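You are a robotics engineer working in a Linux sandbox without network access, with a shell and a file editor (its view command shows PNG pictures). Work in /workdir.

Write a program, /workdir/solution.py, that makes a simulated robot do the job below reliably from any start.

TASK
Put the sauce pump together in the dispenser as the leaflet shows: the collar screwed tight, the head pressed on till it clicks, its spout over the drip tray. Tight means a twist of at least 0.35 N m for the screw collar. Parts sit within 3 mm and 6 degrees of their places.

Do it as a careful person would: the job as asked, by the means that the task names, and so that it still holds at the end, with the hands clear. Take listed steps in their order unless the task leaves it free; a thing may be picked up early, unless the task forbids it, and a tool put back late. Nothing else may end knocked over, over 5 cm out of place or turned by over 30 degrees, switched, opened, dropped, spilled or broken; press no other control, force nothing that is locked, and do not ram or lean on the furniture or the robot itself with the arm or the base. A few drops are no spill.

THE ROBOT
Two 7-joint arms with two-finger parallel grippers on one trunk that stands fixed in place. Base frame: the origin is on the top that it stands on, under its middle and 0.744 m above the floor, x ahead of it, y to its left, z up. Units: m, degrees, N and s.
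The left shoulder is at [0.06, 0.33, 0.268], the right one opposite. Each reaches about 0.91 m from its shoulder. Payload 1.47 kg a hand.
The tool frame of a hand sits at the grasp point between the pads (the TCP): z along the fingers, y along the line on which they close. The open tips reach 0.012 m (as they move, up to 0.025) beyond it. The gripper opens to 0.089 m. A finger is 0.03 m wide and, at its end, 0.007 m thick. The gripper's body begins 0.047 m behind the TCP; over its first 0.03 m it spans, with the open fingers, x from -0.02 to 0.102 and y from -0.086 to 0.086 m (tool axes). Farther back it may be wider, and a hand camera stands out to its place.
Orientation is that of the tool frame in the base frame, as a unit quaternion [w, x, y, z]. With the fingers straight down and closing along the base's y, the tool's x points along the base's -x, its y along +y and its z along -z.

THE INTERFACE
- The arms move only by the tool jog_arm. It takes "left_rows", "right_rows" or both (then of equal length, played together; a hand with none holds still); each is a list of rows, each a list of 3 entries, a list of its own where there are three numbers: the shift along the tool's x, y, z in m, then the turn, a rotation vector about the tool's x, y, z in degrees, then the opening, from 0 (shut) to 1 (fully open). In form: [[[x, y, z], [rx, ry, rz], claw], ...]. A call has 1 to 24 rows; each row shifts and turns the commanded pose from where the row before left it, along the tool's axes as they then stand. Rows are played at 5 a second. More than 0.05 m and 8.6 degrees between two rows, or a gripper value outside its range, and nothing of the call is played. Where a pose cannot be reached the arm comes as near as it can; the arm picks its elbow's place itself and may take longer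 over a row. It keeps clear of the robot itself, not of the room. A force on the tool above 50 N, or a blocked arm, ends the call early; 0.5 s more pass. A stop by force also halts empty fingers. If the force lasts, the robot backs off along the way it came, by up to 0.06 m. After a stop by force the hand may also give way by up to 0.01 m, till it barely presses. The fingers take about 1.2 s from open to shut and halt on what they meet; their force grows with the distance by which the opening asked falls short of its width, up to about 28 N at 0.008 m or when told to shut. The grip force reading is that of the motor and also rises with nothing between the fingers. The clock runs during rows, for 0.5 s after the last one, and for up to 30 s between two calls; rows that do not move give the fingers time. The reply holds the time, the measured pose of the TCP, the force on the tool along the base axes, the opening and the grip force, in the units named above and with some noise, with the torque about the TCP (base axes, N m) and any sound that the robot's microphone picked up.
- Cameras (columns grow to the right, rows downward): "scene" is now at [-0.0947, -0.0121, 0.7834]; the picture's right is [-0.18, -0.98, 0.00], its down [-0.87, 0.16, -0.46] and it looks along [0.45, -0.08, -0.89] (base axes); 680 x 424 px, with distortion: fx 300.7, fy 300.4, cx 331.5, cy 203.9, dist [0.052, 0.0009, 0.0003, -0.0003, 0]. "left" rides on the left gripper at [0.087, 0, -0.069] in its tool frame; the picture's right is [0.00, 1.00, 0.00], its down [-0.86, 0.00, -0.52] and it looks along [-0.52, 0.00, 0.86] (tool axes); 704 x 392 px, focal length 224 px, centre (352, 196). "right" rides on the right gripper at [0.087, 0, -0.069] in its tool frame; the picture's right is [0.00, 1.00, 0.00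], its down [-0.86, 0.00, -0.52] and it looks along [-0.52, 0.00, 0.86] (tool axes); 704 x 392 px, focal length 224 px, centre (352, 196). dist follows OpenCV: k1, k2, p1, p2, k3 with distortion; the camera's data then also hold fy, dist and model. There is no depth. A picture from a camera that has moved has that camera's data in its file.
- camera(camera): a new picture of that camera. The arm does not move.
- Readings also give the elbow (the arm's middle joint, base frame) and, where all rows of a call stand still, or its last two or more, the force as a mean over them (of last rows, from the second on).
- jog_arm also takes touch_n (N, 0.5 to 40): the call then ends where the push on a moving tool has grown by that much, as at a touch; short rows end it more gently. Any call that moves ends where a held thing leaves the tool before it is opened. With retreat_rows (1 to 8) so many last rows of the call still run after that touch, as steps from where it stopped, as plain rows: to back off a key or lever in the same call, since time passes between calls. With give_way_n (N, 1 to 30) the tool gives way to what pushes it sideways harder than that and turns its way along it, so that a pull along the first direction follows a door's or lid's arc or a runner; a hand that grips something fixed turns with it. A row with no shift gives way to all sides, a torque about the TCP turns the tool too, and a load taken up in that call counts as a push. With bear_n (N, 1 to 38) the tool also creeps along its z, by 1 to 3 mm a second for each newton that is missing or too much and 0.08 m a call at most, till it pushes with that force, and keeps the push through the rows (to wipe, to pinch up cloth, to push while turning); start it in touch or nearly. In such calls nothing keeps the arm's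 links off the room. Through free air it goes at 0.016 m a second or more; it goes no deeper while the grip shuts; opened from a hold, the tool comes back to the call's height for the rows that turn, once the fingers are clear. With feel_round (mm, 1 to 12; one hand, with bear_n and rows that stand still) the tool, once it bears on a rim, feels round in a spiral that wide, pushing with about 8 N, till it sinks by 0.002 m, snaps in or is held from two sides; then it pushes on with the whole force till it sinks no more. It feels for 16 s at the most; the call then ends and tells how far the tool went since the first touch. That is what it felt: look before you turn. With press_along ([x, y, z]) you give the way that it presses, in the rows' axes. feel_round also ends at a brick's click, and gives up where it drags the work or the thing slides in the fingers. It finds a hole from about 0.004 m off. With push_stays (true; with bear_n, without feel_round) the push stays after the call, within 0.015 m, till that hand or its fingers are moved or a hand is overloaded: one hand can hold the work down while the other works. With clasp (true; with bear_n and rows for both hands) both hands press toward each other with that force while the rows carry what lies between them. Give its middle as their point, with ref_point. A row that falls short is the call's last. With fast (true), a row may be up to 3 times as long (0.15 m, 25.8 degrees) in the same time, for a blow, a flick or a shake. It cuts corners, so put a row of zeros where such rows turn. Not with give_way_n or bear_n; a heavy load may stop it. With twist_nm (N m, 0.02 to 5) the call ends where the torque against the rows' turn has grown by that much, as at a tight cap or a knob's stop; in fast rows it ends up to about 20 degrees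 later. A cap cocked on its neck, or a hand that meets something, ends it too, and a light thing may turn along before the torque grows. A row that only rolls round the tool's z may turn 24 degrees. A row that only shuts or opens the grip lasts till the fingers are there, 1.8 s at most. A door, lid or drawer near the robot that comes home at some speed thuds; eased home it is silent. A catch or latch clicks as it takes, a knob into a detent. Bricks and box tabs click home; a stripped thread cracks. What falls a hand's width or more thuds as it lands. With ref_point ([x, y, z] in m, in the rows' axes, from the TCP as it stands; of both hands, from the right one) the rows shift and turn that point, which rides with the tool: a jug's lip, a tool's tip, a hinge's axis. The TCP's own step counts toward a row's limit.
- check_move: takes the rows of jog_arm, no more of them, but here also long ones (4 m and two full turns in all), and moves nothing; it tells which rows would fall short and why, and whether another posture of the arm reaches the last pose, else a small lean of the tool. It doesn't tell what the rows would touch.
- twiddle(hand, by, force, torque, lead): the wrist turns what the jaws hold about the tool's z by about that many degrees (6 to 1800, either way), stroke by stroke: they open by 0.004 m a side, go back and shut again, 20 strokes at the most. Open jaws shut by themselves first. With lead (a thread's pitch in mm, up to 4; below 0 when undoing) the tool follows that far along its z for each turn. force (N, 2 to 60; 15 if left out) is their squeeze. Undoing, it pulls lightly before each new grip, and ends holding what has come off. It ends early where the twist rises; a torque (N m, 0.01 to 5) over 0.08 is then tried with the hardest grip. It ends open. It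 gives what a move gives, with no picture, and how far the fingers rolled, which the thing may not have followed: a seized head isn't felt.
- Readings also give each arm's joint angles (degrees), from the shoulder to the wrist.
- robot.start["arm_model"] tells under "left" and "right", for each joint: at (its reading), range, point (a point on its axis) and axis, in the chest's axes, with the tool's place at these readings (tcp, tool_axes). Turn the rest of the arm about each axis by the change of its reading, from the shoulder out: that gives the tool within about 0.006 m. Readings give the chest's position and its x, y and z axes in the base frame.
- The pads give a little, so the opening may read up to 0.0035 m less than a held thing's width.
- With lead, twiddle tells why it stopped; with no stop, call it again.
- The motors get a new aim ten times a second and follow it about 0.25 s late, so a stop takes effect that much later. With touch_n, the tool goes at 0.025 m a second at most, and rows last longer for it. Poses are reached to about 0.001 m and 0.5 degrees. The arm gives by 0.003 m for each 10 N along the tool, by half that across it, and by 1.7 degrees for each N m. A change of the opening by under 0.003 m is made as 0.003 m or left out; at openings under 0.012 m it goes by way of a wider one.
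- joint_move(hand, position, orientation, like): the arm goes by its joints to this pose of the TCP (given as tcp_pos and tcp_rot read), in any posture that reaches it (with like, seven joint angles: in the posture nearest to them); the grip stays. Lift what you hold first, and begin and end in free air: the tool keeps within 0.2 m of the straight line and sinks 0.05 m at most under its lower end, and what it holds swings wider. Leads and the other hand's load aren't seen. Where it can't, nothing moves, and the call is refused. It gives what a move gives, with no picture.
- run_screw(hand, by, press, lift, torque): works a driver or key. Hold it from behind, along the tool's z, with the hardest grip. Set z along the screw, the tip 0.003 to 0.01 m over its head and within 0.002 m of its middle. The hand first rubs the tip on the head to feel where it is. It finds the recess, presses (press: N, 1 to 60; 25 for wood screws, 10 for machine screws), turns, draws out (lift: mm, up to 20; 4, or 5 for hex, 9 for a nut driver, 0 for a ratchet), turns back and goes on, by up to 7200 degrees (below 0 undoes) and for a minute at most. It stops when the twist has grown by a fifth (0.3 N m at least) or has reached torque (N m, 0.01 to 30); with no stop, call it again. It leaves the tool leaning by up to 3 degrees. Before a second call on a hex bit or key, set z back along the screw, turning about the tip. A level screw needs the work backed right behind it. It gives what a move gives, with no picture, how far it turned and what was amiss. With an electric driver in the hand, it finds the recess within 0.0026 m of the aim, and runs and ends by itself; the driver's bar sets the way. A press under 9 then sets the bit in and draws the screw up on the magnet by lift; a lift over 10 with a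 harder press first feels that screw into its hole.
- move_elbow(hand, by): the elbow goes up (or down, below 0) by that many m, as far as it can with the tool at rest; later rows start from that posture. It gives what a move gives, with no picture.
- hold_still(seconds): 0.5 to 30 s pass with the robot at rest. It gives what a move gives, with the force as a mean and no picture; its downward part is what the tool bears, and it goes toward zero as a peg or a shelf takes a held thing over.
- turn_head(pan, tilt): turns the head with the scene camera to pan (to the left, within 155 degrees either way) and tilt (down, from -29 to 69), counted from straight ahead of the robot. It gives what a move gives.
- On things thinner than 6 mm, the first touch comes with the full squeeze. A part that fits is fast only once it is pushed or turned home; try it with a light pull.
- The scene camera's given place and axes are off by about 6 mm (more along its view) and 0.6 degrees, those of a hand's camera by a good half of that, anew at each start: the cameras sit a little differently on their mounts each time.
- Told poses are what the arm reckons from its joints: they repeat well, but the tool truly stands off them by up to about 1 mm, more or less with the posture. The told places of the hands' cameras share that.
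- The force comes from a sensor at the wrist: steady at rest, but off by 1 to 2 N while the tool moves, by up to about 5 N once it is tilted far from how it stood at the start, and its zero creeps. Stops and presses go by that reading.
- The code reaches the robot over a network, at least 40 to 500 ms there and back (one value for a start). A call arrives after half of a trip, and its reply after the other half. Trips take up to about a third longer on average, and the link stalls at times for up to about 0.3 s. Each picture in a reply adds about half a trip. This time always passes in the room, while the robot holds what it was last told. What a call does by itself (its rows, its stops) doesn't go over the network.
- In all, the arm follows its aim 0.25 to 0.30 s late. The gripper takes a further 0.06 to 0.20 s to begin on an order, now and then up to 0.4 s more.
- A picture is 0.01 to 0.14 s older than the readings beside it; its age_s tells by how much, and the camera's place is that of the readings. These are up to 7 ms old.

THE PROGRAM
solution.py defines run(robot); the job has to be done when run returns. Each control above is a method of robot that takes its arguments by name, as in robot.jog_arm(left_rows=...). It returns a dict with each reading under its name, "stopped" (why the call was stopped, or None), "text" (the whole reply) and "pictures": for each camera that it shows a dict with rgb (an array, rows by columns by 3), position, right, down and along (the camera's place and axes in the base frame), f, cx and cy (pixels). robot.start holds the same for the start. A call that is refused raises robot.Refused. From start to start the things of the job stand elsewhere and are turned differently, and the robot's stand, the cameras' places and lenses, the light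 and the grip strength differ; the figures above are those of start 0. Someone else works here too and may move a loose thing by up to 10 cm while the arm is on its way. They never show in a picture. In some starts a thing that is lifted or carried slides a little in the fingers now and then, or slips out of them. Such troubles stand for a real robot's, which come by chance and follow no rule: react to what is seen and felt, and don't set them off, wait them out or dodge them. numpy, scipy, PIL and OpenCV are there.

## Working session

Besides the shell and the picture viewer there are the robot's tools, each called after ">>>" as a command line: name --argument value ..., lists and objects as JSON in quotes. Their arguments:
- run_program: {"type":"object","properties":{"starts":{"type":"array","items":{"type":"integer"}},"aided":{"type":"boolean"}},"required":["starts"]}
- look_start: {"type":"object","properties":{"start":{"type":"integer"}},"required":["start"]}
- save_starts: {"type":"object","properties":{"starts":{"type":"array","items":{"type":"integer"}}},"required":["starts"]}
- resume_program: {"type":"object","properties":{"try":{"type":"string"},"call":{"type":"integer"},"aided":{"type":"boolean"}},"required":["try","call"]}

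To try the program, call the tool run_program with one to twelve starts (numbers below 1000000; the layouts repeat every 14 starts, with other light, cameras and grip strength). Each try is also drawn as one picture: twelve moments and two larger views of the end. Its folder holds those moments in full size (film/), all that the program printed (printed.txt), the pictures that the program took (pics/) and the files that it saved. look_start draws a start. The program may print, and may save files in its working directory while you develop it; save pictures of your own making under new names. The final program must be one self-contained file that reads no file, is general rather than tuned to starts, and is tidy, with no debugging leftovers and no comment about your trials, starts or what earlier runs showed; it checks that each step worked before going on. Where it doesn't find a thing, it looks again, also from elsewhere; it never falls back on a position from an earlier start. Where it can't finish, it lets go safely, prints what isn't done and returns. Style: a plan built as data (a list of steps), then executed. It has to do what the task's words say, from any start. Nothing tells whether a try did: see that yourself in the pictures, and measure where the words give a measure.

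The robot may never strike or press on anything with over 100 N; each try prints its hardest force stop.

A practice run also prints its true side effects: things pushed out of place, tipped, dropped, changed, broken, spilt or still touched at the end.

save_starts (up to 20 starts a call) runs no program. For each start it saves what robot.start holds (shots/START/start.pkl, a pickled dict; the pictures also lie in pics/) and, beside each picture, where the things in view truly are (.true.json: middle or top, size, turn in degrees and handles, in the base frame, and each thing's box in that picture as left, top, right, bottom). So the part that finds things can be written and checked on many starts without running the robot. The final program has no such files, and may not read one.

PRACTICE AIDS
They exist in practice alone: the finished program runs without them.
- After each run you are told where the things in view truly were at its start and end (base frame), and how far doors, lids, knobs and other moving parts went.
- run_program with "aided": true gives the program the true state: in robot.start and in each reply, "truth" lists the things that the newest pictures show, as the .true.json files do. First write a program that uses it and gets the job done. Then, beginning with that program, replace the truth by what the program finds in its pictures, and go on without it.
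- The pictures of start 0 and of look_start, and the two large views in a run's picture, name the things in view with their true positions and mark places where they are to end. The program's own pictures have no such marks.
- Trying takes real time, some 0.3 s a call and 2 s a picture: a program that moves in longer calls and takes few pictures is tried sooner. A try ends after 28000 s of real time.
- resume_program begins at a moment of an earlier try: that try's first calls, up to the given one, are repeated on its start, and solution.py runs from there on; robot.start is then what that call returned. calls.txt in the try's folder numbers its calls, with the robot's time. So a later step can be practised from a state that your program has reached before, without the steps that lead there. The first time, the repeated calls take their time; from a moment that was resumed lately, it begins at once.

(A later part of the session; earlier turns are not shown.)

```bash
cd /workdir && wc -l src/*.py dev/*.py && cat runs/017_start4/log.txt
```

```text
    24 src/00_head.py
   190 src/10_geometry.py
    72 src/20_shapes.py
   304 src/30_vision.py
   157 src/40_body.py
   100 src/50_room.py
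   269 src/60_motion.py
   167 src/70_errands.py
   158 src/72_finding.py
    97 src/75_survey.py
   164 src/80_handling.py
    48 dev/ba.py
    48 dev/base.py
    42 dev/body.py
    14 dev/build.py
    30 dev/exp.py
    20 dev/fing.py
    25 dev/kin.py
    22 dev/m1.py
    11 dev/m2.py
    31 dev/m3.py
    55 dev/meas.py
    12 dev/mont.py
    21 dev/ortho.py
     8 dev/ortho_p.py
  1722 dev/sol.py
    12 dev/t1.py
    10 dev/t10.py
    10 dev/t11.py
     9 dev/t12.py
    16 dev/t13.py
    12 dev/t14.py
     9 dev/t15.py
    11 dev/t16.py
    15 dev/t17.py
     9 dev/t18.py
    19 dev/t2.py
    12 dev/t3.py
    13 dev/t4.py
    33 dev/t5.py
    15 dev/t6.py
    10 dev/t7.py
    20 dev/t8.py
    17 dev/t9.py
    22 dev/tail_a.py
    37 dev/tail_common.py
    15 dev/tail_survey.py
    81 dev/tools.py
  4218 total
   travel left [  36.   14.   -0.  103.    0.   63. -144.] [-2.   0.2  2.2 -0.3 -0.3  0.3  0.1] None
   picture 0 left survey t=8 cpu=5
   calibrate left ([3.4, -1.8, 0.7], [-0.17, 0.13, 0.0]) ([496.2, -74.8, -5.1], [-0.0, -0.0, -100.79]) [0.5724]
   travel right [  61.  -42.  -24.  117.  -13.  101. -148.] [ 0.3 -0.2 -0.1  0.1 -0.2  0.   0.2] None
   travel right [  60.  -50.    0.  110.    0.  120. -140.] [ 1.2 -0.2 -0.3  0.1 -0.3 -0.1  0.8] None
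   travel left [  49.   31.   -0.   78.    0.   71. -131.] [ 0.4  0.3 -0.6 -0.5  0.6  0.3 -0.4] None
   picture 1 left survey t=14 cpu=6
   calibrate left ([3.2, -1.6, 0.6], [-0.07, 0.23, 0.01]) ([495.8, -74.3, -4.7], [-0.0, -0.0, -100.74]) [0.6158]
   travel left [59. 30.  0. 80.  0. 70. 14.] [-0.5 -0.2  0.6  0.3 -0.2 -0.3 -0.1] None
   picture 2 left survey t=20 cpu=6
   calibrate left ([3.0, -1.9, 0.7], [-0.23, 0.3, -0.02]) ([496.5, -74.2, -4.8], [-0.0, -0.0, -100.66]) [0.6133]
   travel left [ 49.  10.   0.  65.  -0. 105.  14.] [ 1.7  0.2 -2.2 -0.2  0.5  0.  -0.1] None
   travel left [ 40. -10.   0.  50.   0. 140.  14.] [-1.8 -0.3  1.4  0.5  0.2 -0.4 -0.3] None
   travel right [  47.  -22.   -0.  111.   -0.   90. -121.] [ 0.   0.3 -0.1 -0.2 -0.   0.1 -0.2] None
   travel right [  32.    7.    0.  112.    0.   61. -103.] [ 5.2  0.3 -5.6 -0.3  1.   0.2 -0.9] None
   picture 3 right survey t=29 cpu=7
   calibrate right ([-2.8, -2.5, -2.3], [-0.32, 0.24, 0.23]) ([495.1, -73.8, -5.1], [-0.0, -0.0, -100.87]) [0.5335]
   travel right [ 16. -10.   0. 131.   0.  59.  16.] [-0.3 -0.   0.2  0.1 -0.  -0.3 -0. ] None
   picture 4 right survey t=35 cpu=7
   calibrate right ([-3.4, -2.7, -2.1], [-0.39, 0.49, 0.12]) ([495.8, -73.7, -5.8], [-0.0, -0.0, -100.7]) [0.5877]
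   travel right [ 42. -26.   0. 145.   0.  61. 132.] [-2.8  0.1  2.7 -0.   1.2 -0.  -1.3] None
   picture 5 right survey t=40 cpu=8
   calibrate right ([-3.5, -2.7, -2.2], [-0.38, 0.53, 0.08]) ([495.7, -73.6, -5.8], [-0.0, -0.0, -100.6]) [0.5906]
furniture 0.44785017700064894 0.48149538859976265
   sought portion ring 0 0.51 [ 0.6952 -0.1998 -0.0018]
   sought head 0 0.5 [ 0.6748 -0.2912  0.0057]
   sought collar 0 0.64 [ 0.5537 -0.3346  0.0052]
   sought barrel 0 0.51 [ 0.2803 -0.1489  0.0448]
   sought plunger 0 0.43 [ 0.6693 -0.0748  0.0239]
   sought spring 0 0.54 [ 0.42   -0.2436  0.0122]
   sought ball 0 0.67 [ 0.396   0.027  -0.0019]
   sought head 179 0.3 [ 0.6899 -0.3111  0.0056]
   travel right [ 28.  -5.   2. 121.   1.  65.  44.] [ 1.7  0.2 -1.8 -0.2  0.   0.2 -0.1] None
   travel right [ 17.  15.   1.  96.   0.  69. -42.] [ 3.1  0.1 -3.3 -0.1  0.7  0.  -0.4] None
   travel right [   6.   35.   -0.   71.   -0.   73. -129.] [-1.   0.3  1.4 -0.5 -0.8  0.4  0.3] None
   picture 6 right survey t=60 cpu=19
   sought head 0 0.54 [ 0.6724 -0.2915  0.0057]
found portion ring ('err', [3.2, -0.8, -0.8], 'lean 0.0/0', '')
found collar ('err', [0.7, -1.6, -0.8], 'lean 0.0/0', '')
found barrel ('err', [-0.7, 0.1, -1.2], 'lean 0.0/0', '')
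found plunger ('err', [1.3, 0.2, -1.1], 'lean 0.0/0', '')
found spring ('err', [1.0, -0.6, -0.8], 'lean 0.0/0', '')
found ball ('err', [0.0, 2.0, -0.8], 'lean 0.0/0', '')
found head ('err', [1.2, -2.6, -1.3], 'lean 0.0/0', 'yaw 1')
errand barrel left True 1.7 [ 65.  12.   0. 105.   0.  63.  20.] [43. 24.  0. 81.  0. 75. 17.]
   travel right [ -20.   10.   -0.   70.   -0.  100. -128.] [ 0.7 -0.4 -1.1  0.6  0.5 -0.6 -0.3] None
   travel left [ 52.   1.   1.  78.   0. 102.  17.] [-9.   0.3  9.1 -0.3 -0.1  0.2 -0. ] None
   travel left [ 65.  12.   0. 105.   0.  63.  20.] [-2.2  0.   2.4 -0.2 -0.7  0.2  0.4] None
   picture 7 left pick barrel t=70 cpu=20
   review barrel 0.42 [ 0.6 -0.3 -0.1] ('err', [-0.1, -0.2, -1.3], 'lean 0.0/0', '')
   glide [ 0.6 -0.2 74.1] off [-0.2  0.5 -0.6] [-0.2  0.2  0.4] F [ 0.   0.2 -0.5] q [ 62.  17.   3. 112.  -1.  52.  21.]  
   picture 8 left pick barrel t=73 cpu=20
   review barrel 0.45 [ 0.1 -0.1 -0. ] ('err', [-0.0, -0.3, -1.3], 'lean 0.0/0', '')
   glide [ 0.6  0.3 11.2] off [ 0.2 -0.2  0.1] [-0.2  0.1 -0.2] F [0.  0.2 0.1] q [ 62.  18.   3. 112.  -1.  50.  21.]  
   glide [-0.3 -0.  15.1] off [-0.6 -0.2 -0.2] [ 0.4  0.1 -0.2] F [0. 0. 0.] q [ 62.  19.   3. 112.  -2.  49.  21.]  
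   gripped barrel 0.0387 27.0 [-0.2  0.   0.4]
   glide [ -0.  -0. -12.] off [-0.2 -0.1  0. ] [ 0. -0. -0.] F [ 0.2  0.1 -0.1] q [ 62.  18.   3. 112.  -2.  50.  21.]  
   glide [ -0.3  -0.3 -88. ] off [ 0.1  0.4 -0.5] [ 0.1 -0.  -0. ] F [ 0.   0.2 -0.6] q [ 62.  12.   4. 105.  -1.  64.  21.]  
   travel left [43. 24.  0. 81.  0. 75. 17.] [ 0.3  0.1 -0.5 -0.2  0.2  0.2 -0.1] None
   picture 9 left hand barrel t=84 cpu=20
   in hand ('err', [0.3, -0.8, 1.1], 'lean 0.3/0', '') 0.0387
   fitted  ('err', [-1.2, -0.7, 3.9], 'lean 1.1/0', '') [0.4333]
   dispenser [ 0.5 -0.7  0.4] [0.5342]
   glide [ 3.8  0.6 23.1] off [ 0.3 -0.6  0.4] [ 0.1 -0.1  0.2] F [ 0.   0.1 -0.4] q [43. 26. -0. 81.  0. 74. 17.]  
   glide [-0.6 -0.4  0.4] off [0.4 0.9 0.3] [ 0.2  0.4 -0.3] F [-0.2  0.  -0.5] q [43. 26. -0. 81.  0. 74. 16.]  
   glide [ 0.9  1.1 33.1] off [-0.4 -0.8 -1.2] [ 0.1 -0.1  0.2] F [ 0.1  0.1 -0.3] q [43. 27. -0. 86.  0. 68. 17.]  
   glide [ 0.5 -0.7 31.6] off [-0.3  0.   0.8] [-0.4 -0.   0.2] F [-0.2  0.4 -0.4] q [42. 28.  0. 89.  0. 64. 17.]  
   glide [ 0.8 -0.2 33.7] off [-0.3  0.6 19.9] [-0.2  0.2  0.2] F [-3.  2.  1.] q [42. 29.  0. 90.  0. 62. 17.] stopped in row 2 (left hand): the force on the tool changed  
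   lowered to 0.0354 of 0.015500000000000002 0.022
   glide [-0.1  0.  -4. ] off [ 0.2 -0.1 -0.7] [-0.  -0.1 -0. ] F [-2.7  1.7 -0.6] q [42. 29.  0. 90.  0. 62. 17.]  
   glide [  0.    0.1 -75.4] off [ 0.  -0.8  0.8] [ 0.1 -0.1 -0.4] F [-0.1  0.  -0.4] q [42. 26.  0. 81. -0. 74. 17.]  
   glide [-0.4 -0.7  0.8] off [0.4 0.1 0.1] [ 0.1 -0.1  0.2] F [-0.1  0.  -0.3] q [42. 26.  0. 81. -0. 74. 17.]  
   glide [ 0.2  0.4 32.9] off [-0.2 -0.2  0.3] [ 0.1 -0.1  0.2] F [ 0.   0.  -0.2] q [42. 27.  0. 85. -0. 69. 17.]  
   glide [ 0.6 -0.1 33.1] off [-0.1 -0.3 -0.3] [ 0.2  0.3 -0.4] F [ 0.4 -0.3 -0.5] q [42. 29.  1. 88. -0. 65. 16.]  
   glide [ 0.7 -0.2 32.6] off [-0.7 -0.4 27.3] [ 0.   0.2 -0.4] F [-0.2  0.3 -0.4] q [42. 29.  1. 89. -0. 64. 17.] stopped in row 1 (left hand): the force on the tool changed  
   lowered to 0.0428 of 0.015500000000000002 0.022
   glide [-0.1 -0.  -4. ] off [0.1 0.1 0.2] [-0.  0. -0.] F [ 0.   0.1 -0.5] q [42. 29.  1. 88. -0. 64. 17.]  
   glide [ -2.8  -1.1 -67. ] off [0.3 0.5 0.2] [0.  0.2 0.2] F [-0.1 -0.1 -0.4] q [42. 26.  1. 81. -0. 74. 17.]  
   glide [-0.1  0.6  0.2] off [ 0.  -0.2 -0.7] [-0.1 -0.2  0.2] F [-0.1  0.  -0.4] q [42. 26.  1. 82. -0. 73. 17.]  
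   glide [ 0.4 -0.1 32.1] off [-0.5 -0.4 -0.4] [-0.1 -0.2  0.2] F [-0.1  0.  -0.3] q [42. 27.  1. 86. -0. 68. 17.]  
   glide [ 0.7 -0.4 32.4] off [-0.1  0.2  1.2] [-0.1  0.1 -0.4] F [-0.1 -0.8 -0.4] q [41. 28.  2. 89. -0. 64. 17.]  
   glide [ 0.8  0.2 34.1] off [-0.8  0.1 -1.1] [0.  0.2 0.2] F [-0.3  0.  -0.3] q [41. 30.  2. 92. -0. 59. 17.] stopped in row 2 (left hand): the force on the tool changed  
   lowered to 0.0144 of 0.015500000000000002 0.022
   picture 10 left end barrel t=114 cpu=21
   glide [ -0.5  -0.  -19. ] off [-0.3  0.   0.3] [0. 0. 0.] F [ 0.   0.1 -0.2] q [41. 29.  2. 90. -0. 62. 17.]  
   glide [ -0.5  -0.  -20. ] off [ 0.2  0.5 -0.5] [0. 0. 0.] F [-0.2  0.   0. ] q [41. 28.  2. 88. -0. 65. 17.]  
   picture 11 left check barrel t=119 cpu=21
seated ('err', [0.3, -0.4, -0.4], 'lean 0.0/0', '')
   glide [-92.1  -1.8   2.3] off [-0.6  0.3 -1.2] [-0.  -0.1 -0. ] F [ 0.   0.1 -0.1] q [ 42.  12.   3. 112.  -0.  57.  20.]  
   picture 12 left bore barrel t=122 cpu=21
errand ball left True 2.1 [ 42.   6.   0. 130.   0.  45. -48.] [ 43.  26.   0.  90.   0.  63. -43.]
   travel left [ 42.   6.   0. 130.   0.  45. -48.] [-7.  -0.   7.1  0.1 -1.1 -0.   0.7] None
   picture 13 left pick ball t=128 cpu=21
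   review ball 0.67 [ 0.2 -1.6  0.4] ('err', [0.2, 0.4, -0.4], 'lean 0.0/0', '')
   glide [ 1.3 -0.3 73.1] off [-0.3  0.8 -0.2] [ 0.2 -0.   0.2] F [ 0.  -0.2  0.3] q [ 40.  15.   2. 132.  -1.  33. -47.]  
   picture 14 left pick ball t=131 cpu=21
   review ball 0.69 [0. 0. 0.] ('err', [0.2, 0.4, -0.4], 'lean 0.0/0', '')
   glide [ 0.6 -0.2 10.8] off [ 0.2  0.3 -0.2] [ 0.1  0.1 -0.4] F [-0.1  0.1  0.2] q [ 40.  16.   2. 132.  -1.  31. -48.]  
   glide [ 0.3  0.2 15.3] off [ 0.5 -0.5  0.5] [-0.  -0.2  0.2] F [-0.1 -0.1  0.1] q [ 40.  19.   2. 132.  -1.  29. -47.]  
   gripped ball 0.0141 27.6 [-0.1  0.1  0. ]
   glide [  0.  -0. -12.] off [-0.1  0.1 -0.1] [ 0.  0. -0.] F [ 0.   0.  -0.2] q [ 40.  17.   2. 132.  -1.  31. -47.]  
   glide [  0.   -0.2 -88. ] off [-0.1  0.2 -0.3] [ 0.  0. -0.] F [-0.3  0.  -0.1] q [ 39.   6.   3. 130.  -0.  45. -47.]  
   travel left [ 40.  10.   0. 110.   0.  60. -47.] [-2.1  0.1  2.2 -0.2 -0.2  0.3  0.2] None
   travel left [ 43.  26.   0.  90.   0.  63. -43.] [-2.6  0.1  3.3 -0.1 -1.8  0.1  0.9] None
   picture 15 left hand ball t=142 cpu=22
   in hand ('err', [0.1, -0.9, 1.4], 'lean 0.2/1', '') 0.0141
   fitted  ('err', [0.1, -0.9, 1.4], 'lean 0.2/1', '') [0.4414]
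   dispenser [-0.2  0.   0.3] [0.4496]
   glide [ 0.3 -0.1 25.2] off [0.2 0.  0.4] [-0.1  0.1  0.2] F [-0.1 -0.2  0. ] q [ 40.  28.   3.  92.  -2.  60. -41.]  
   glide [0.  0.2 0.4] off [0.4 0.  0.2] [-0.1  0.1  0.2] F [-0.1 -0.2 -0.1] q [ 40.  28.   3.  92.  -2.  60. -41.]  
   glide [-0.   0.4  5. ] off [-0.3 -0.2 -0. ] [-0.  -0.  -0.3] F [-0.1  0.1 -0.2] q [ 40.  28.   3.  93.  -2.  59. -42.]  
   lowered to 0.1237 of 0.12368329582581108 0.13
   picture 16 left end ball t=147 cpu=22
   glide [  0.   -0.1 -19.5] off [-0.4  0.1 -1. ] [0. 0. 0.] F [-0.2 -0.1 -0.1] q [ 40.  27.   4.  91.  -2.  62. -42.]  
   glide [  0.   -0.1 -20. ] off [0.6 0.1 0.1] [0. 0. 0.] F [ 0.  -0.4  0.6] q [ 40.  26.   4.  89.  -2.  65. -42.]  
   picture 17 left check ball t=152 cpu=22
seated ('err', [0.1, -0.3, -0.1], 'lean 0.0/87', '')
   glide [-88.7  -3.4   0. ] off [0.1 0.1 0.1] [ 0.  -0.2  0.1] F [ 0.   0.1 -0.1] q [ 34.  14.   2. 106.  -1.  59. -49.]  
   picture 18 left bore ball t=155 cpu=22
errand spring left True 2.1 [ 58.  48.   0.  61.  -0.  72. -47.] [ 43.  25.   0.  87.   0.  67. -43.]
   travel left [ 46.  31.   1.  83.  -0.  66. -48.] [-2.2 -0.1  2.9  0.1 -1.8 -0.   1.1] None
   travel left [ 58.  48.   0.  61.  -0.  72. -47.] [-1.2 -0.   2.   0.2 -1.5 -0.1  0.6] None
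   picture 19 left pick spring t=164 cpu=23
   review collar 0.6 [0.2 0.5 0.6] ('err', [0.9, -1.2, -0.1], 'lean 0.0/0', '')
   review spring 0.6 [0.4 1.  0.7] ('err', [1.4, 0.4, -0.1], 'lean 0.0/0', '')
   glide [-0.9  0.1 72.2] off [-0.4 -0.1  0.7] [-0.1  0.1  0. ] F [ 0.1 -0.4  0.6] q [ 56.  51.   2.  67.  -2.  62. -46.]  
   picture 20 left pick spring t=167 cpu=23
   review collar 0.6 [0.4 0.4 0.6] ('err', [1.1, -1.3, -0.1], 'lean 0.0/0', '')
   review spring 0.65 [-1.6 -0.8  0. ] ('err', [-0.2, -0.4, -0.1], 'lean 0.0/0', '')
   glide [ 1.1  0.6 11.2] off [ 0.9 -0.8 -0.3] [-0.1  0.1  0. ] F [-0.2  0.2  0.2] q [ 56.  52.   2.  67.  -2.  61. -46.]  
   glide [-0.6  1.1 15.7] off [-0.7  0.8  0.2] [ 0.4 -0.1  0. ] F [-0.3  0.2 -0.1] q [ 57.  53.   2.  67.  -2.  60. -46.]  
   gripped spring 0.0211 28.2 [-0.3  0.   0.2]
   glide [ -0.1  -0.  -12. ] off [ 0.  -0.2  0. ] [-0. -0.  0.] F [-0.3  0.  -0.3] q [ 56.  52.   2.  67.  -2.  61. -46.]  
   glide [ -0.6  -0.  -88. ] off [-0.5  0.6 -0.1] [-0.1 -0.1 -0. ] F [-0.1 -0.1 -0.3] q [ 56.  47.   3.  62.  -3.  72. -46.]  
   travel left [ 52.  28.   3.  77.  -2.  76. -50.] [-0.4 -0.1  0.5  0.3 -0.3 -0.3  0.3] None
   travel left [ 43.  25.   0.  87.   0.  67. -43.] [ 1.  -0.  -1.2  0.1  0.6 -0.2 -0.5] None
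   picture 21 left hand spring t=178 cpu=24
   in hand ('err', [1.0, -0.7, 0.2], 'lean 0.6/1', '') 0.0211
   fitted  ('err', [1.0, -0.7, 0.2], 'lean 0.6/1', '') [0.5878]
   dispenser [0.2 0.1 0.2] [0.45]
   glide [-0.5  0.4 25.2] off [-1.  -0.2  0.4] [-0.  -0.1  0.3] F [-0.1  0.  -0.1] q [ 44.  26.  -1.  90.   0.  64. -43.]  
   glide [-0.1 -1.   0.4] off [ 0.3 -0.5 -0.6] [-0.  -0.1 -0.2] F [-0.4  0.  -0.1] q [ 44.  27.  -1.  90.   0.  64. -43.]  
   glide [-0.3  0.3 31.5] off [-0.2  0.7  0.3] [-0.  -0.1 -0.2] F [-0.2  0.  -0.1] q [ 44.  28.  -1.  92.   0.  60. -43.]  
   lowered to 0.0967 of 0.0964092141113897 0.112
   picture 22 left end spring t=184 cpu=24
   glide [ -0.1  -0.  -20. ] off [ 0.2 -0.3 -0.3] [-0.2 -0.  -0. ] F [-0.5  0.1  0.1] q [ 43.  27.  -1.  91.   0.  62. -43.]  
   glide [ -0.1  -0.  -20. ] off [-0.3  0.3  0.1] [0.2 0.  0. ] F [-0.3 -0.2  0.8] q [ 43.  26.  -1.  89.  -0.  65. -43.]  
   picture 23 left check spring t=189 cpu=24
seated ('err', [1.3, 0.7, 0.1], 'lean 0.0/0', '')
   glide [-87.7  -3.2   0.6] off [-0.3 -0.6 -0.1] [0.1 0.4 0.1] F [-0.8  0.2  0.1] q [ 38.  15.  -2. 105.   0.  61. -50.]  
   picture 24 left bore spring t=192 cpu=24
errand plunger right True 1.7 [  23.   42.    0.   68.   -0.   69. -112.] [  30.    8.    0.  110.    0.   62. -109.]
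   travel left [ 20. -10.   0.  90.   0. 100. -50.] [ 0.3 -0.2 -0.1  0.1 -0.1 -0.2  0. ] None
   travel right [   2.   26.   -0.   69.    0.   85. -120.] [-0.8  0.2  1.2 -0.2 -0.6  0.2  0.4] None
   travel right [  23.   42.    0.   68.   -0.   69. -112.] [ 1.1  0.  -1.7  0.   1.1  0.1 -0.5] None
   picture 25 right pick plunger t=201 cpu=24
   review plunger 0.44 [-1.5  0.4  0.9] ('err', [-0.2, 0.6, -0.2], 'lean 0.0/0', '')
   glide [ 1.6 -1.  55.7] off [0.2 0.2 0.8] [-0.  -0.1  0. ] F [ 0.2 -0.1  0.4] q [  24.   45.   -1.   73.    1.   62. -112.]  
   picture 26 right pick plunger t=204 cpu=24
   review plunger 0.5 [-0.1  0.1 -0. ] ('err', [-0.3, 0.7, -0.2], 'lean 0.0/0', '')
   glide [ 0.3 -0.1 11.5] off [-0.1  0.3  0.4] [0.1 0.3 0.1] F [-0.2 -0.1  0.2] q [  23.   46.   -1.   73.    1.   61. -113.]  
   glide [-0.4 -0.1 32.4] off [-0.4 -0.7 -0.9] [-0.  -0.1  0.1] F [-0.2 -0.1  0.2] q [  23.   48.   -1.   75.    1.   57. -112.]  
   gripped plunger 0.0122 27.8 [-0.3 -0.1  0.5]
   glide [ -0.   0. -12.] off [-0.1  0.1  0.2] [-0.  0.  0.] F [-0.2 -0.3  0. ] q [  23.   47.   -1.   75.    0.   58. -112.]  
   glide [ -0.2   0.1 -88. ] off [0.  0.6 0.3] [-0.  0.  0.] F [-0.2 -0.2 -0.4] q [  23.   42.    0.   69.   -0.   69. -112.]  
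   travel right [  27.   25.    0.   90.   -0.   65. -110.] [-1.5  0.1  1.8 -0.1 -1.1 -0.   0.6] None
   travel right [  30.    8.    0.  110.    0.   62. -109.] [-4.1  0.3  4.2 -0.4 -0.4  0.3  0.3] None
   picture 27 right hand plunger t=218 cpu=24
   in hand ('err', [1.4, -0.5, 0.0], 'lean 0.4/0', '') 0.0122
   fitted  ('err', [1.2, -0.4, 0.2], 'lean 0.5/0', '') [0.1255]
   dispenser [-1.   1.4 -0.4] [0.464]
   glide [ 0.5  0.2 26.9] off [ 0.2 -1.  -0.7] [-0.  -0.2  0.3] F [-0.3 -0.2 -0.2] q [  26.    9.    4.  113.   -0.   58. -109.]  
   glide [ 0.8  0.6 -0.7] off [0.4 0.3 0.5] [-0.5 -0.2 -0.2] F [-0.4 -0.3 -0.2] q [  26.   10.    4.  112.   -1.   58. -108.]  
   glide [-0.  -0.5 25. ] off [ 0.   0.8 16. ] [ 0.2  0.2 -0.2] F [-0.4 -0.1 -0.2] q [  26.   10.    4.  113.    0.   57. -109.] stopped in row 1 (right hand): the force on the tool changed 
   lowered to 0.12 of 0.104 0.1225
   glide [-0.9 -0.7 20.2] off [0.9 0.5 6.3] [-0.  -0.2  0.3] F [-2.6 -1.4 10.3] q [  26.   11.    5.  115.   -0.   54. -109.]  
   pushed 14 0.1061
   picture 28 right end plunger t=225 cpu=24
   glide [  0.3   0.1 -36. ] off [-0.9 -1.1 -5.6] [ 0.1 -0.1 -0. ] F [-0.3  0.1  0.2] q [  26.    8.    5.  112.   -0.   59. -109.]  
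   glide [  0.1   0.1 -20. ] off [-0.3  0.6  0.1] [0. 0. 0.] F [-0.2 -0.1  0.4] q [  26.    8.    5.  110.   -0.   62. -109.]  
   picture 29 right check plunger t=231 cpu=24
seated ('err', [-1.7, 0.2, -0.5], 'lean 0.0/0', '')
errand collar right True 2.2 [ -1.  12.   0. 120.  -0.  48. -91.] [ 31.   7.   0. 108.   0.  65. -79.]
   travel right [ -1.  12.   0. 120.  -0.  48. -91.] [-0.4  0.   0.6 -0.2 -0.1  0.   0.3] None
   picture 30 right pick collar t=238 cpu=25
   review collar 0.54 [-0.8  1.6  0.4] ('err', [-0.1, -0.0, -0.3], 'lean 0.0/0', '')
   review head 0.52 [0.8 2.9 0.6] ('err', [1.2, 0.1, -0.7], 'lean 0.0/0', 'yaw -1')
   glide [ 1.9 -0.9 70.8] off [ 0.2  0.2 -0.4] [-0. -0.  0.] F [-0.5  0.2  0. ] q [ -1.  19.   1. 123.  -0.  38. -90.]  
   picture 31 right pick collar t=241 cpu=25
   review collar 0.55 [-0.3  0.1 -0.1] ('err', [-0.5, 0.1, -0.5], 'lean 0.0/0', '')
   review head 0.54 [0.6 3.4 0.5] ('err', [1.0, 0.5, -0.8], 'lean 0.0/0', 'yaw -1')
   glide [-0.  -0.2 10.7] off [-0.4  0.1  1. ] [-0. -0.  0.] F [-0.5  0.   0.1] q [ -1.  20.   1. 123.  -0.  36. -90.]  
   glide [-0.1  0.4 19. ] off [ 0.3 -0.1 -1. ] [-0. -0.  0.] F [-0.3 -0.1  0.4] q [ -1.  23.   1. 123.  -0.  34. -90.]  
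   gripped collar 0.0509 27.0 [-0.2 -0.1  0.5]
   glide [  0.   0. -12.] off [ 0.  -0.2  0.5] [-0. -0. -0.] F [-0.5 -0.2  0. ] q [ -1.  22.   1. 123.  -0.  35. -90.]  
   glide [  0.   0. -88.] off [-0.1  0.4 -0.1] [-0. -0. -0.] F [-0.4 -0.1  0.1] q [ -2.  12.   1. 120.  -0.  48. -90.]  
   travel right [  4.  10.   5. 117.  -1.  53. -80.] [-0.2  0.1  0.1 -0.  -0.1 -0.  -0. ] None
   travel right [ 31.   7.   0. 108.   0.  65. -79.] [-1.   0.1  1.  -0.2 -0.2  0.3  0.1] None
   picture 32 right hand collar t=254 cpu=26
   in hand ('err', [0.3, 0.2, 1.3], 'lean 0.1/0', '') 0.0509
   fitted  ('err', [0.1, 0.2, 1.1], 'lean 1.7/0', '') [0.3869]
   dispenser [ 0.2 -0.6  0.1] [0.4219]
   glide [ 0.9  0.4 26.6] off [ 0.2  1.1 -0.2] [ 0.  -0.2 -0.1] F [-0.4  0.   0. ] q [ 30.   8.   1. 111.  -2.  61. -77.]  
   glide [-1.  -0.5 -0.2] off [ 0.3 -0.1  0.5] [-0.3  0.5 -0.2] F [-0.6  0.1  0. ] q [ 30.   9.   1. 110.  -2.  62. -77.]  
   glide [ 1.4  0.2 39.2] off [ 0.2 -0.2 -0.1] [-0.  -0.1  0.4] F [-0.4 -0.1  0.4] q [ 30.  11.   2. 114.  -2.  55. -77.]  
   glide [ 1.4 -0.1 38.7] off [ 0.2 -0.2  9. ] [ 0.5 -0.1 -0.1] F [0.2 0.  0.7] q [ 29.  13.   2. 117.  -2.  50. -77.] stopped in row 2 (right hand): the force on the tool changed 
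   lowered to 0.107 of 0.098 0.111
   picture 33 right end collar t=263 cpu=26
```

```bash
cd /workdir && cat src/00_head.py src/10_geometry.py src/20_shapes.py
```

```text
"""Puts the sauce pump together in its dispenser, in the order of the leaflet.

The scene camera finds the dispenser and the furniture.  The hand cameras, calibrated
on their own fingers, find the parts and check every step.  Each part is fetched by
the arm and with the grasp that keep clear of everything both where it lies and at
the dispenser.  Lengths are in m, angles in degrees, poses are 4 x 4 matrices.
"""
import itertools
from dataclasses import dataclass, replace
from functools import cached_property, lru_cache

import cv2
import numpy as np
from scipy.sparse.csgraph import dijkstra
from scipy.spatial import ConvexHull
from scipy.spatial.transform import Rotation


class Setback(Exception):
    """Something did not work this time and may be tried again."""


class Impasse(Exception):
    """The job cannot go on."""
# ---------------------------------------------------------------- geometry

X, Y, Z = np.eye(3)


def unit(vectors):
    return vectors / (np.linalg.norm(vectors, axis=-1, keepdims=True) + 1e-12)


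def shift(offset):
    """The pose, or stack of poses, that shifts by offset."""
    offset = np.asarray(offset, float)
    pose = np.tile(np.eye(4), offset.shape[:-1] + (1, 1))
    pose[..., :3, 3] = offset
    return pose


def turn(axis, degrees):
    """The pose, or stack of poses, that turns about an axis through the origin."""
    angle = np.radians(degrees)[..., None, None]
    skew = np.zeros((4, 4))
    skew[:3, :3] = np.cross(np.eye(3), axis)
    return np.eye(4) + np.sin(angle) * skew + (1 - np.cos(angle)) * (skew @ skew)


def frame(rotation, origin):
    pose = shift(origin)
    pose[:3, :3] = rotation
    return pose


def twist(step):
    """The pose for a shift and a rotation vector in radians."""
    return frame(Rotation.from_rotvec(step[3:]).as_matrix(), step[:3])


def carry(pose, points):
    return points @ np.swapaxes(pose[..., :3, :3], -1, -2) + pose[..., None, :3, 3]


def wrap(degrees):
    return (degrees + 180) % 360 - 180


def heading(vector):
    return np.degrees(np.arctan2(vector[..., 1], vector[..., 0]))


def lean(pose):
    """How far the z axis of a pose is from upright."""
    return np.degrees(np.arccos(np.clip(pose[2, 2], -1, 1)))


def span(low, high, step):
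    return np.linspace(low, high, int(round((high - low) / step)) + 1)


def grid(*axes):
    return np.stack(np.meshgrid(*axes, indexing="ij"), -1).reshape(-1, len(axes)).astype(float)


def patch(reach, step):
    """Level offsets that fill a square."""
    side = span(-reach, reach, step)
    return grid(side, side, [0])


inverse = np.linalg.inv
DOWN = turn(Y, 180)


class Solid:
    """A convex body of one colour."""

    def __init__(self, corners, colour, spacing):
        hull = ConvexHull(corners)
        self.corners, self.colour = corners, colour
        self.planes = np.unique(hull.equations.round(6), axis=0)
        self.middle = (corners.min(0) + corners.max(0)) / 2
        self.radius = np.linalg.norm(corners - self.middle, axis=1).max()
        samples = []
        for face, neighbours in enumerate(hull.neighbors):
            for opposite, other in enumerate(neighbours):
                normals = hull.equations[[face, other], :3]
                if other > face and normals[0] @ normals[1] < 0.9999:
                    a, b = corners[np.delete(hull.simplices[face], opposite)]
                    count = int(np.ceil(np.linalg.norm(b - a) / spacing))
                    samples += [(a + (b - a) * (k + 0.5) / count, unit(b - a), *normals)
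                                for k in range(count)]
        self.edges = np.array(samples).transpose(1, 0, 2)
        self.core = self.middle + 0.8 * (corners - self.middle)

    def distance(self, points):
        return (points @ self.planes[:, :3].T + self.planes[:, 3]).max(-1)

    def outline(self, eye):
        """Points and tangents of the creases and of the silhouette."""
        points, along, one, other = self.edges
        sight = eye - points
        facing = ((one * sight).sum(1) > 0).astype(int) + ((other * sight).sum(1) > 0)
        crease = (one * other).sum(1) < 0.6
        keep = (facing == 1) | (crease & (facing == 2))
        tangents = np.where(crease[:, None], along, unit(np.cross(one + other, sight)))
        return points[keep], tangents[keep]

    def hides(self, points, eye):
        outside = points @ self.planes[:, :3].T + self.planes[:, 3] + 3e-4
        rate = (eye - points) @ self.planes[:, :3].T
        crossing = -outside / np.where(abs(rate) < 1e-12, 1e-12, rate)
        enter = np.where(rate < 0, crossing, 0).max(1)
        leave = np.where(rate >= 0, crossing, 1).min(1)
        return np.maximum(enter, 0) < np.minimum(leave, 1)


def box(xs, ys, zs, colour=None, spacing=0.008):
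    return Solid(grid(xs, ys, zs), colour, spacing)


def circle(z, radius, count=32):
    angle = np.arange(count) * 2 * np.pi / count
    return np.c_[radius * np.cos(angle), radius * np.sin(angle), np.full(count, z)]


def drum(profile, colour=None, pose=np.eye(4), count=24):
    """A solid of revolution from (height, radius) pairs."""
    rings = [circle(z, radius / np.cos(np.pi / count), count) for z, radius in profile]
    size = max(radius for _, radius in profile)
    return Solid(carry(pose, np.vstack(rings)), colour, max(0.002, size * 7 / count))


@dataclass(frozen=True, eq=False)
class Shape:
    """Convex solids, and the rims of the holes in them."""
    name: str
    solids: tuple
    rims: tuple = ()

    @cached_property
    def corners(self):
        return np.vstack([solid.corners for solid in self.solids])

    @cached_property
    def height(self):
        return self.corners[:, 2].max()

    def hides(self, points, eye):
        return np.any([solid.hides(points, eye) for solid in self.solids], axis=0)

    def outline(self, eye):
        pieces = [solid.outline(eye) for solid in self.solids]
        pieces += [(points, unit(np.cross(Z, points))) for points in self.rims]
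        points, tangents = (np.vstack(column) for column in zip(*pieces))
        seen = ~self.hides(points, eye)
        return points[seen], tangents[seen]


@dataclass(eq=False)
class Thing:
    shape: Shape
    pose: np.ndarray

    @property
    def middle(self):
        return self.pose[:3, 3] + self.pose[:3, 2] * self.shape.height / 2

    @property
    def corners(self):
        return carry(self.pose, self.shape.corners)

    def moved(self, motion):
        return Thing(self.shape, motion @ self.pose)

    def local(self, points):
        return (points - self.pose[:3, 3]) @ self.pose[:3, :3]

    def outline(self, eye):
        points, tangents = self.shape.outline(self.local(eye))
        return carry(self.pose, points), tangents @ self.pose[:3, :3].T

    def hides(self, points, eye):
        return self.shape.hides(self.local(points), self.local(eye))

    def distance(self, points, horizon=0.12):
        """Distance of points from the thing, told no farther than the horizon."""
        local = self.local(points)
        distance = np.full(points.shape[:-1], horizon)
        for solid in self.shape.solids:
            near = ((local - solid.middle) ** 2).sum(-1) < (solid.radius + horizon) ** 2
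            distance[near] = np.minimum(distance[near], solid.distance(local[near]))
        return distance
# ---------------------------------------------------------------- what the things look like

WHITE, STEEL, BLACK, GREEN, FLOOR = range(1, 6)


def rod(start, end, radius, colour):
    run = np.subtract(end, start)
    pose = shift(start) @ turn(Y, 90 - np.degrees(np.arctan2(run[2], run[0])))
    return drum([(0, radius), (np.linalg.norm(run), radius)], colour, pose, 12)


BARREL = Shape("barrel", (
    drum([(0, .0068), (.022, .0068)], WHITE),
    drum([(.022, .0068), (.033, .0154), (.094, .0154)], WHITE),
    drum([(.094, .0194), (.107, .0194)], WHITE)), (circle(.107, .0125),))
BALL = Shape("ball", (
    drum([(.007 * (1 - np.cos(a)), .007 * np.sin(a)) for a in np.radians(span(4, 176, 21.5))],
         STEEL, count=16),))
SPRING = Shape("spring", (drum([(0, .0108), (.042, .0108)], STEEL),))
PLUNGER = Shape("plunger", (
    drum([(0, .0115), (.015, .0115)], WHITE),
    drum([(.015, .006), (.055, .006)], STEEL),
    drum([(.055, .0048), (.0645, .0048), (.0655, .004)], STEEL, count=16)))
COLLAR = Shape("collar", (drum([(0, .0253), (.028, .0253)], BLACK, count=32),),
               (circle(.028, .007), circle(0, .021)))
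RING = Shape("portion ring", (drum([(0, .0123), (.014, .0123)], GREEN),),
             (circle(.014, .007), circle(0, .007)))
HEAD = Shape("head", (
    drum([(0, .0152), (.0197, .0152)], WHITE),
    drum([(.0197, .0179), (.0265, .0179), (.029, .016)], GREEN),
    rod((.014, 0, .014), (.076, 0, .017), .004, WHITE),
    rod((.076, 0, .017), (.083, 0, .004), .004, WHITE)))

DISPENSER = Shape("dispenser", (
    box((-.07, .125), (-.075, .075), (-.003, 0), FLOOR),
    box((.062, .118), (-.048, .048), (0, .005), FLOOR),
    drum([(0, .055), (.09, .055)], count=48),
    drum([(.09, .0565), (.0945, .0565)], count=48),
    drum([(.0945, .02), (.11, .02)])), (circle(.11, .0162),))
DEPTH, LENGTH = (-.465, .385), (-.65, .65)  # the counter that the dispenser is screwed to
SCREWS = grid((-.06, .1155), (-.0655, .0655), [0])
FITTINGS = Shape("screws", tuple(drum([(0, .0035), (.002, .0035)], pose=shift(screw), count=8)
                                 for screw in SCREWS))
STAND = Shape("drying stand", (
    box((-.104, .104), (-.0315, .0315), (0, .008), FLOOR),
    drum([(.008, .0195), (.062, .0195)], pose=shift(-.075 * X)),
    drum([(.008, .006), (.016, .006)], count=12),
    drum([(.008, .006), (.016, .006)], pose=shift(.07 * X), count=12)))
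CARD = np.array([(x, y, z) for x in (-.21, .21) for y, z in ((-.0965, 0), (.038, .265))])
LEAFLET = Shape("leaflet", (Solid(np.vstack([CARD, CARD + .001 * Y]), None, .012),))
TENT = Shape("leaflet with its prop", (
    Solid(np.vstack([CARD, grid((-.21, .21), [.0965], [0])]), None, .02),))
FOOTPLATE = Shape("footplate", (box((-.075, .075), (-.075, .075), (-.012, .004)),
                                drum([(0, .065), (.016, .065)])))

FULL_OPENING = 0.0887


def fingertip(width):
    """How far the fingertips reach beyond the TCP at an opening."""
    return np.sqrt(0.055 ** 2 - (width / 2 - 0.0087) ** 2) - 0.030


@lru_cache(maxsize=None)
def fingers(width):
    """The two finger plates with their pads, in the tool frame."""
    tip, solids = fingertip(width), []
    for side in (1, -1):
        face, seam, back = side * (width / 2 + np.array([0.0003, 0.002, 0.008]))
        solids += [box((-.015, .015), (seam, back), (tip - .04, tip), spacing=0.002),
                   box((-.014, .014), (face, seam), (tip - .039, tip - .001), spacing=0.002)]
    return Shape("fingers", tuple(solids))
```

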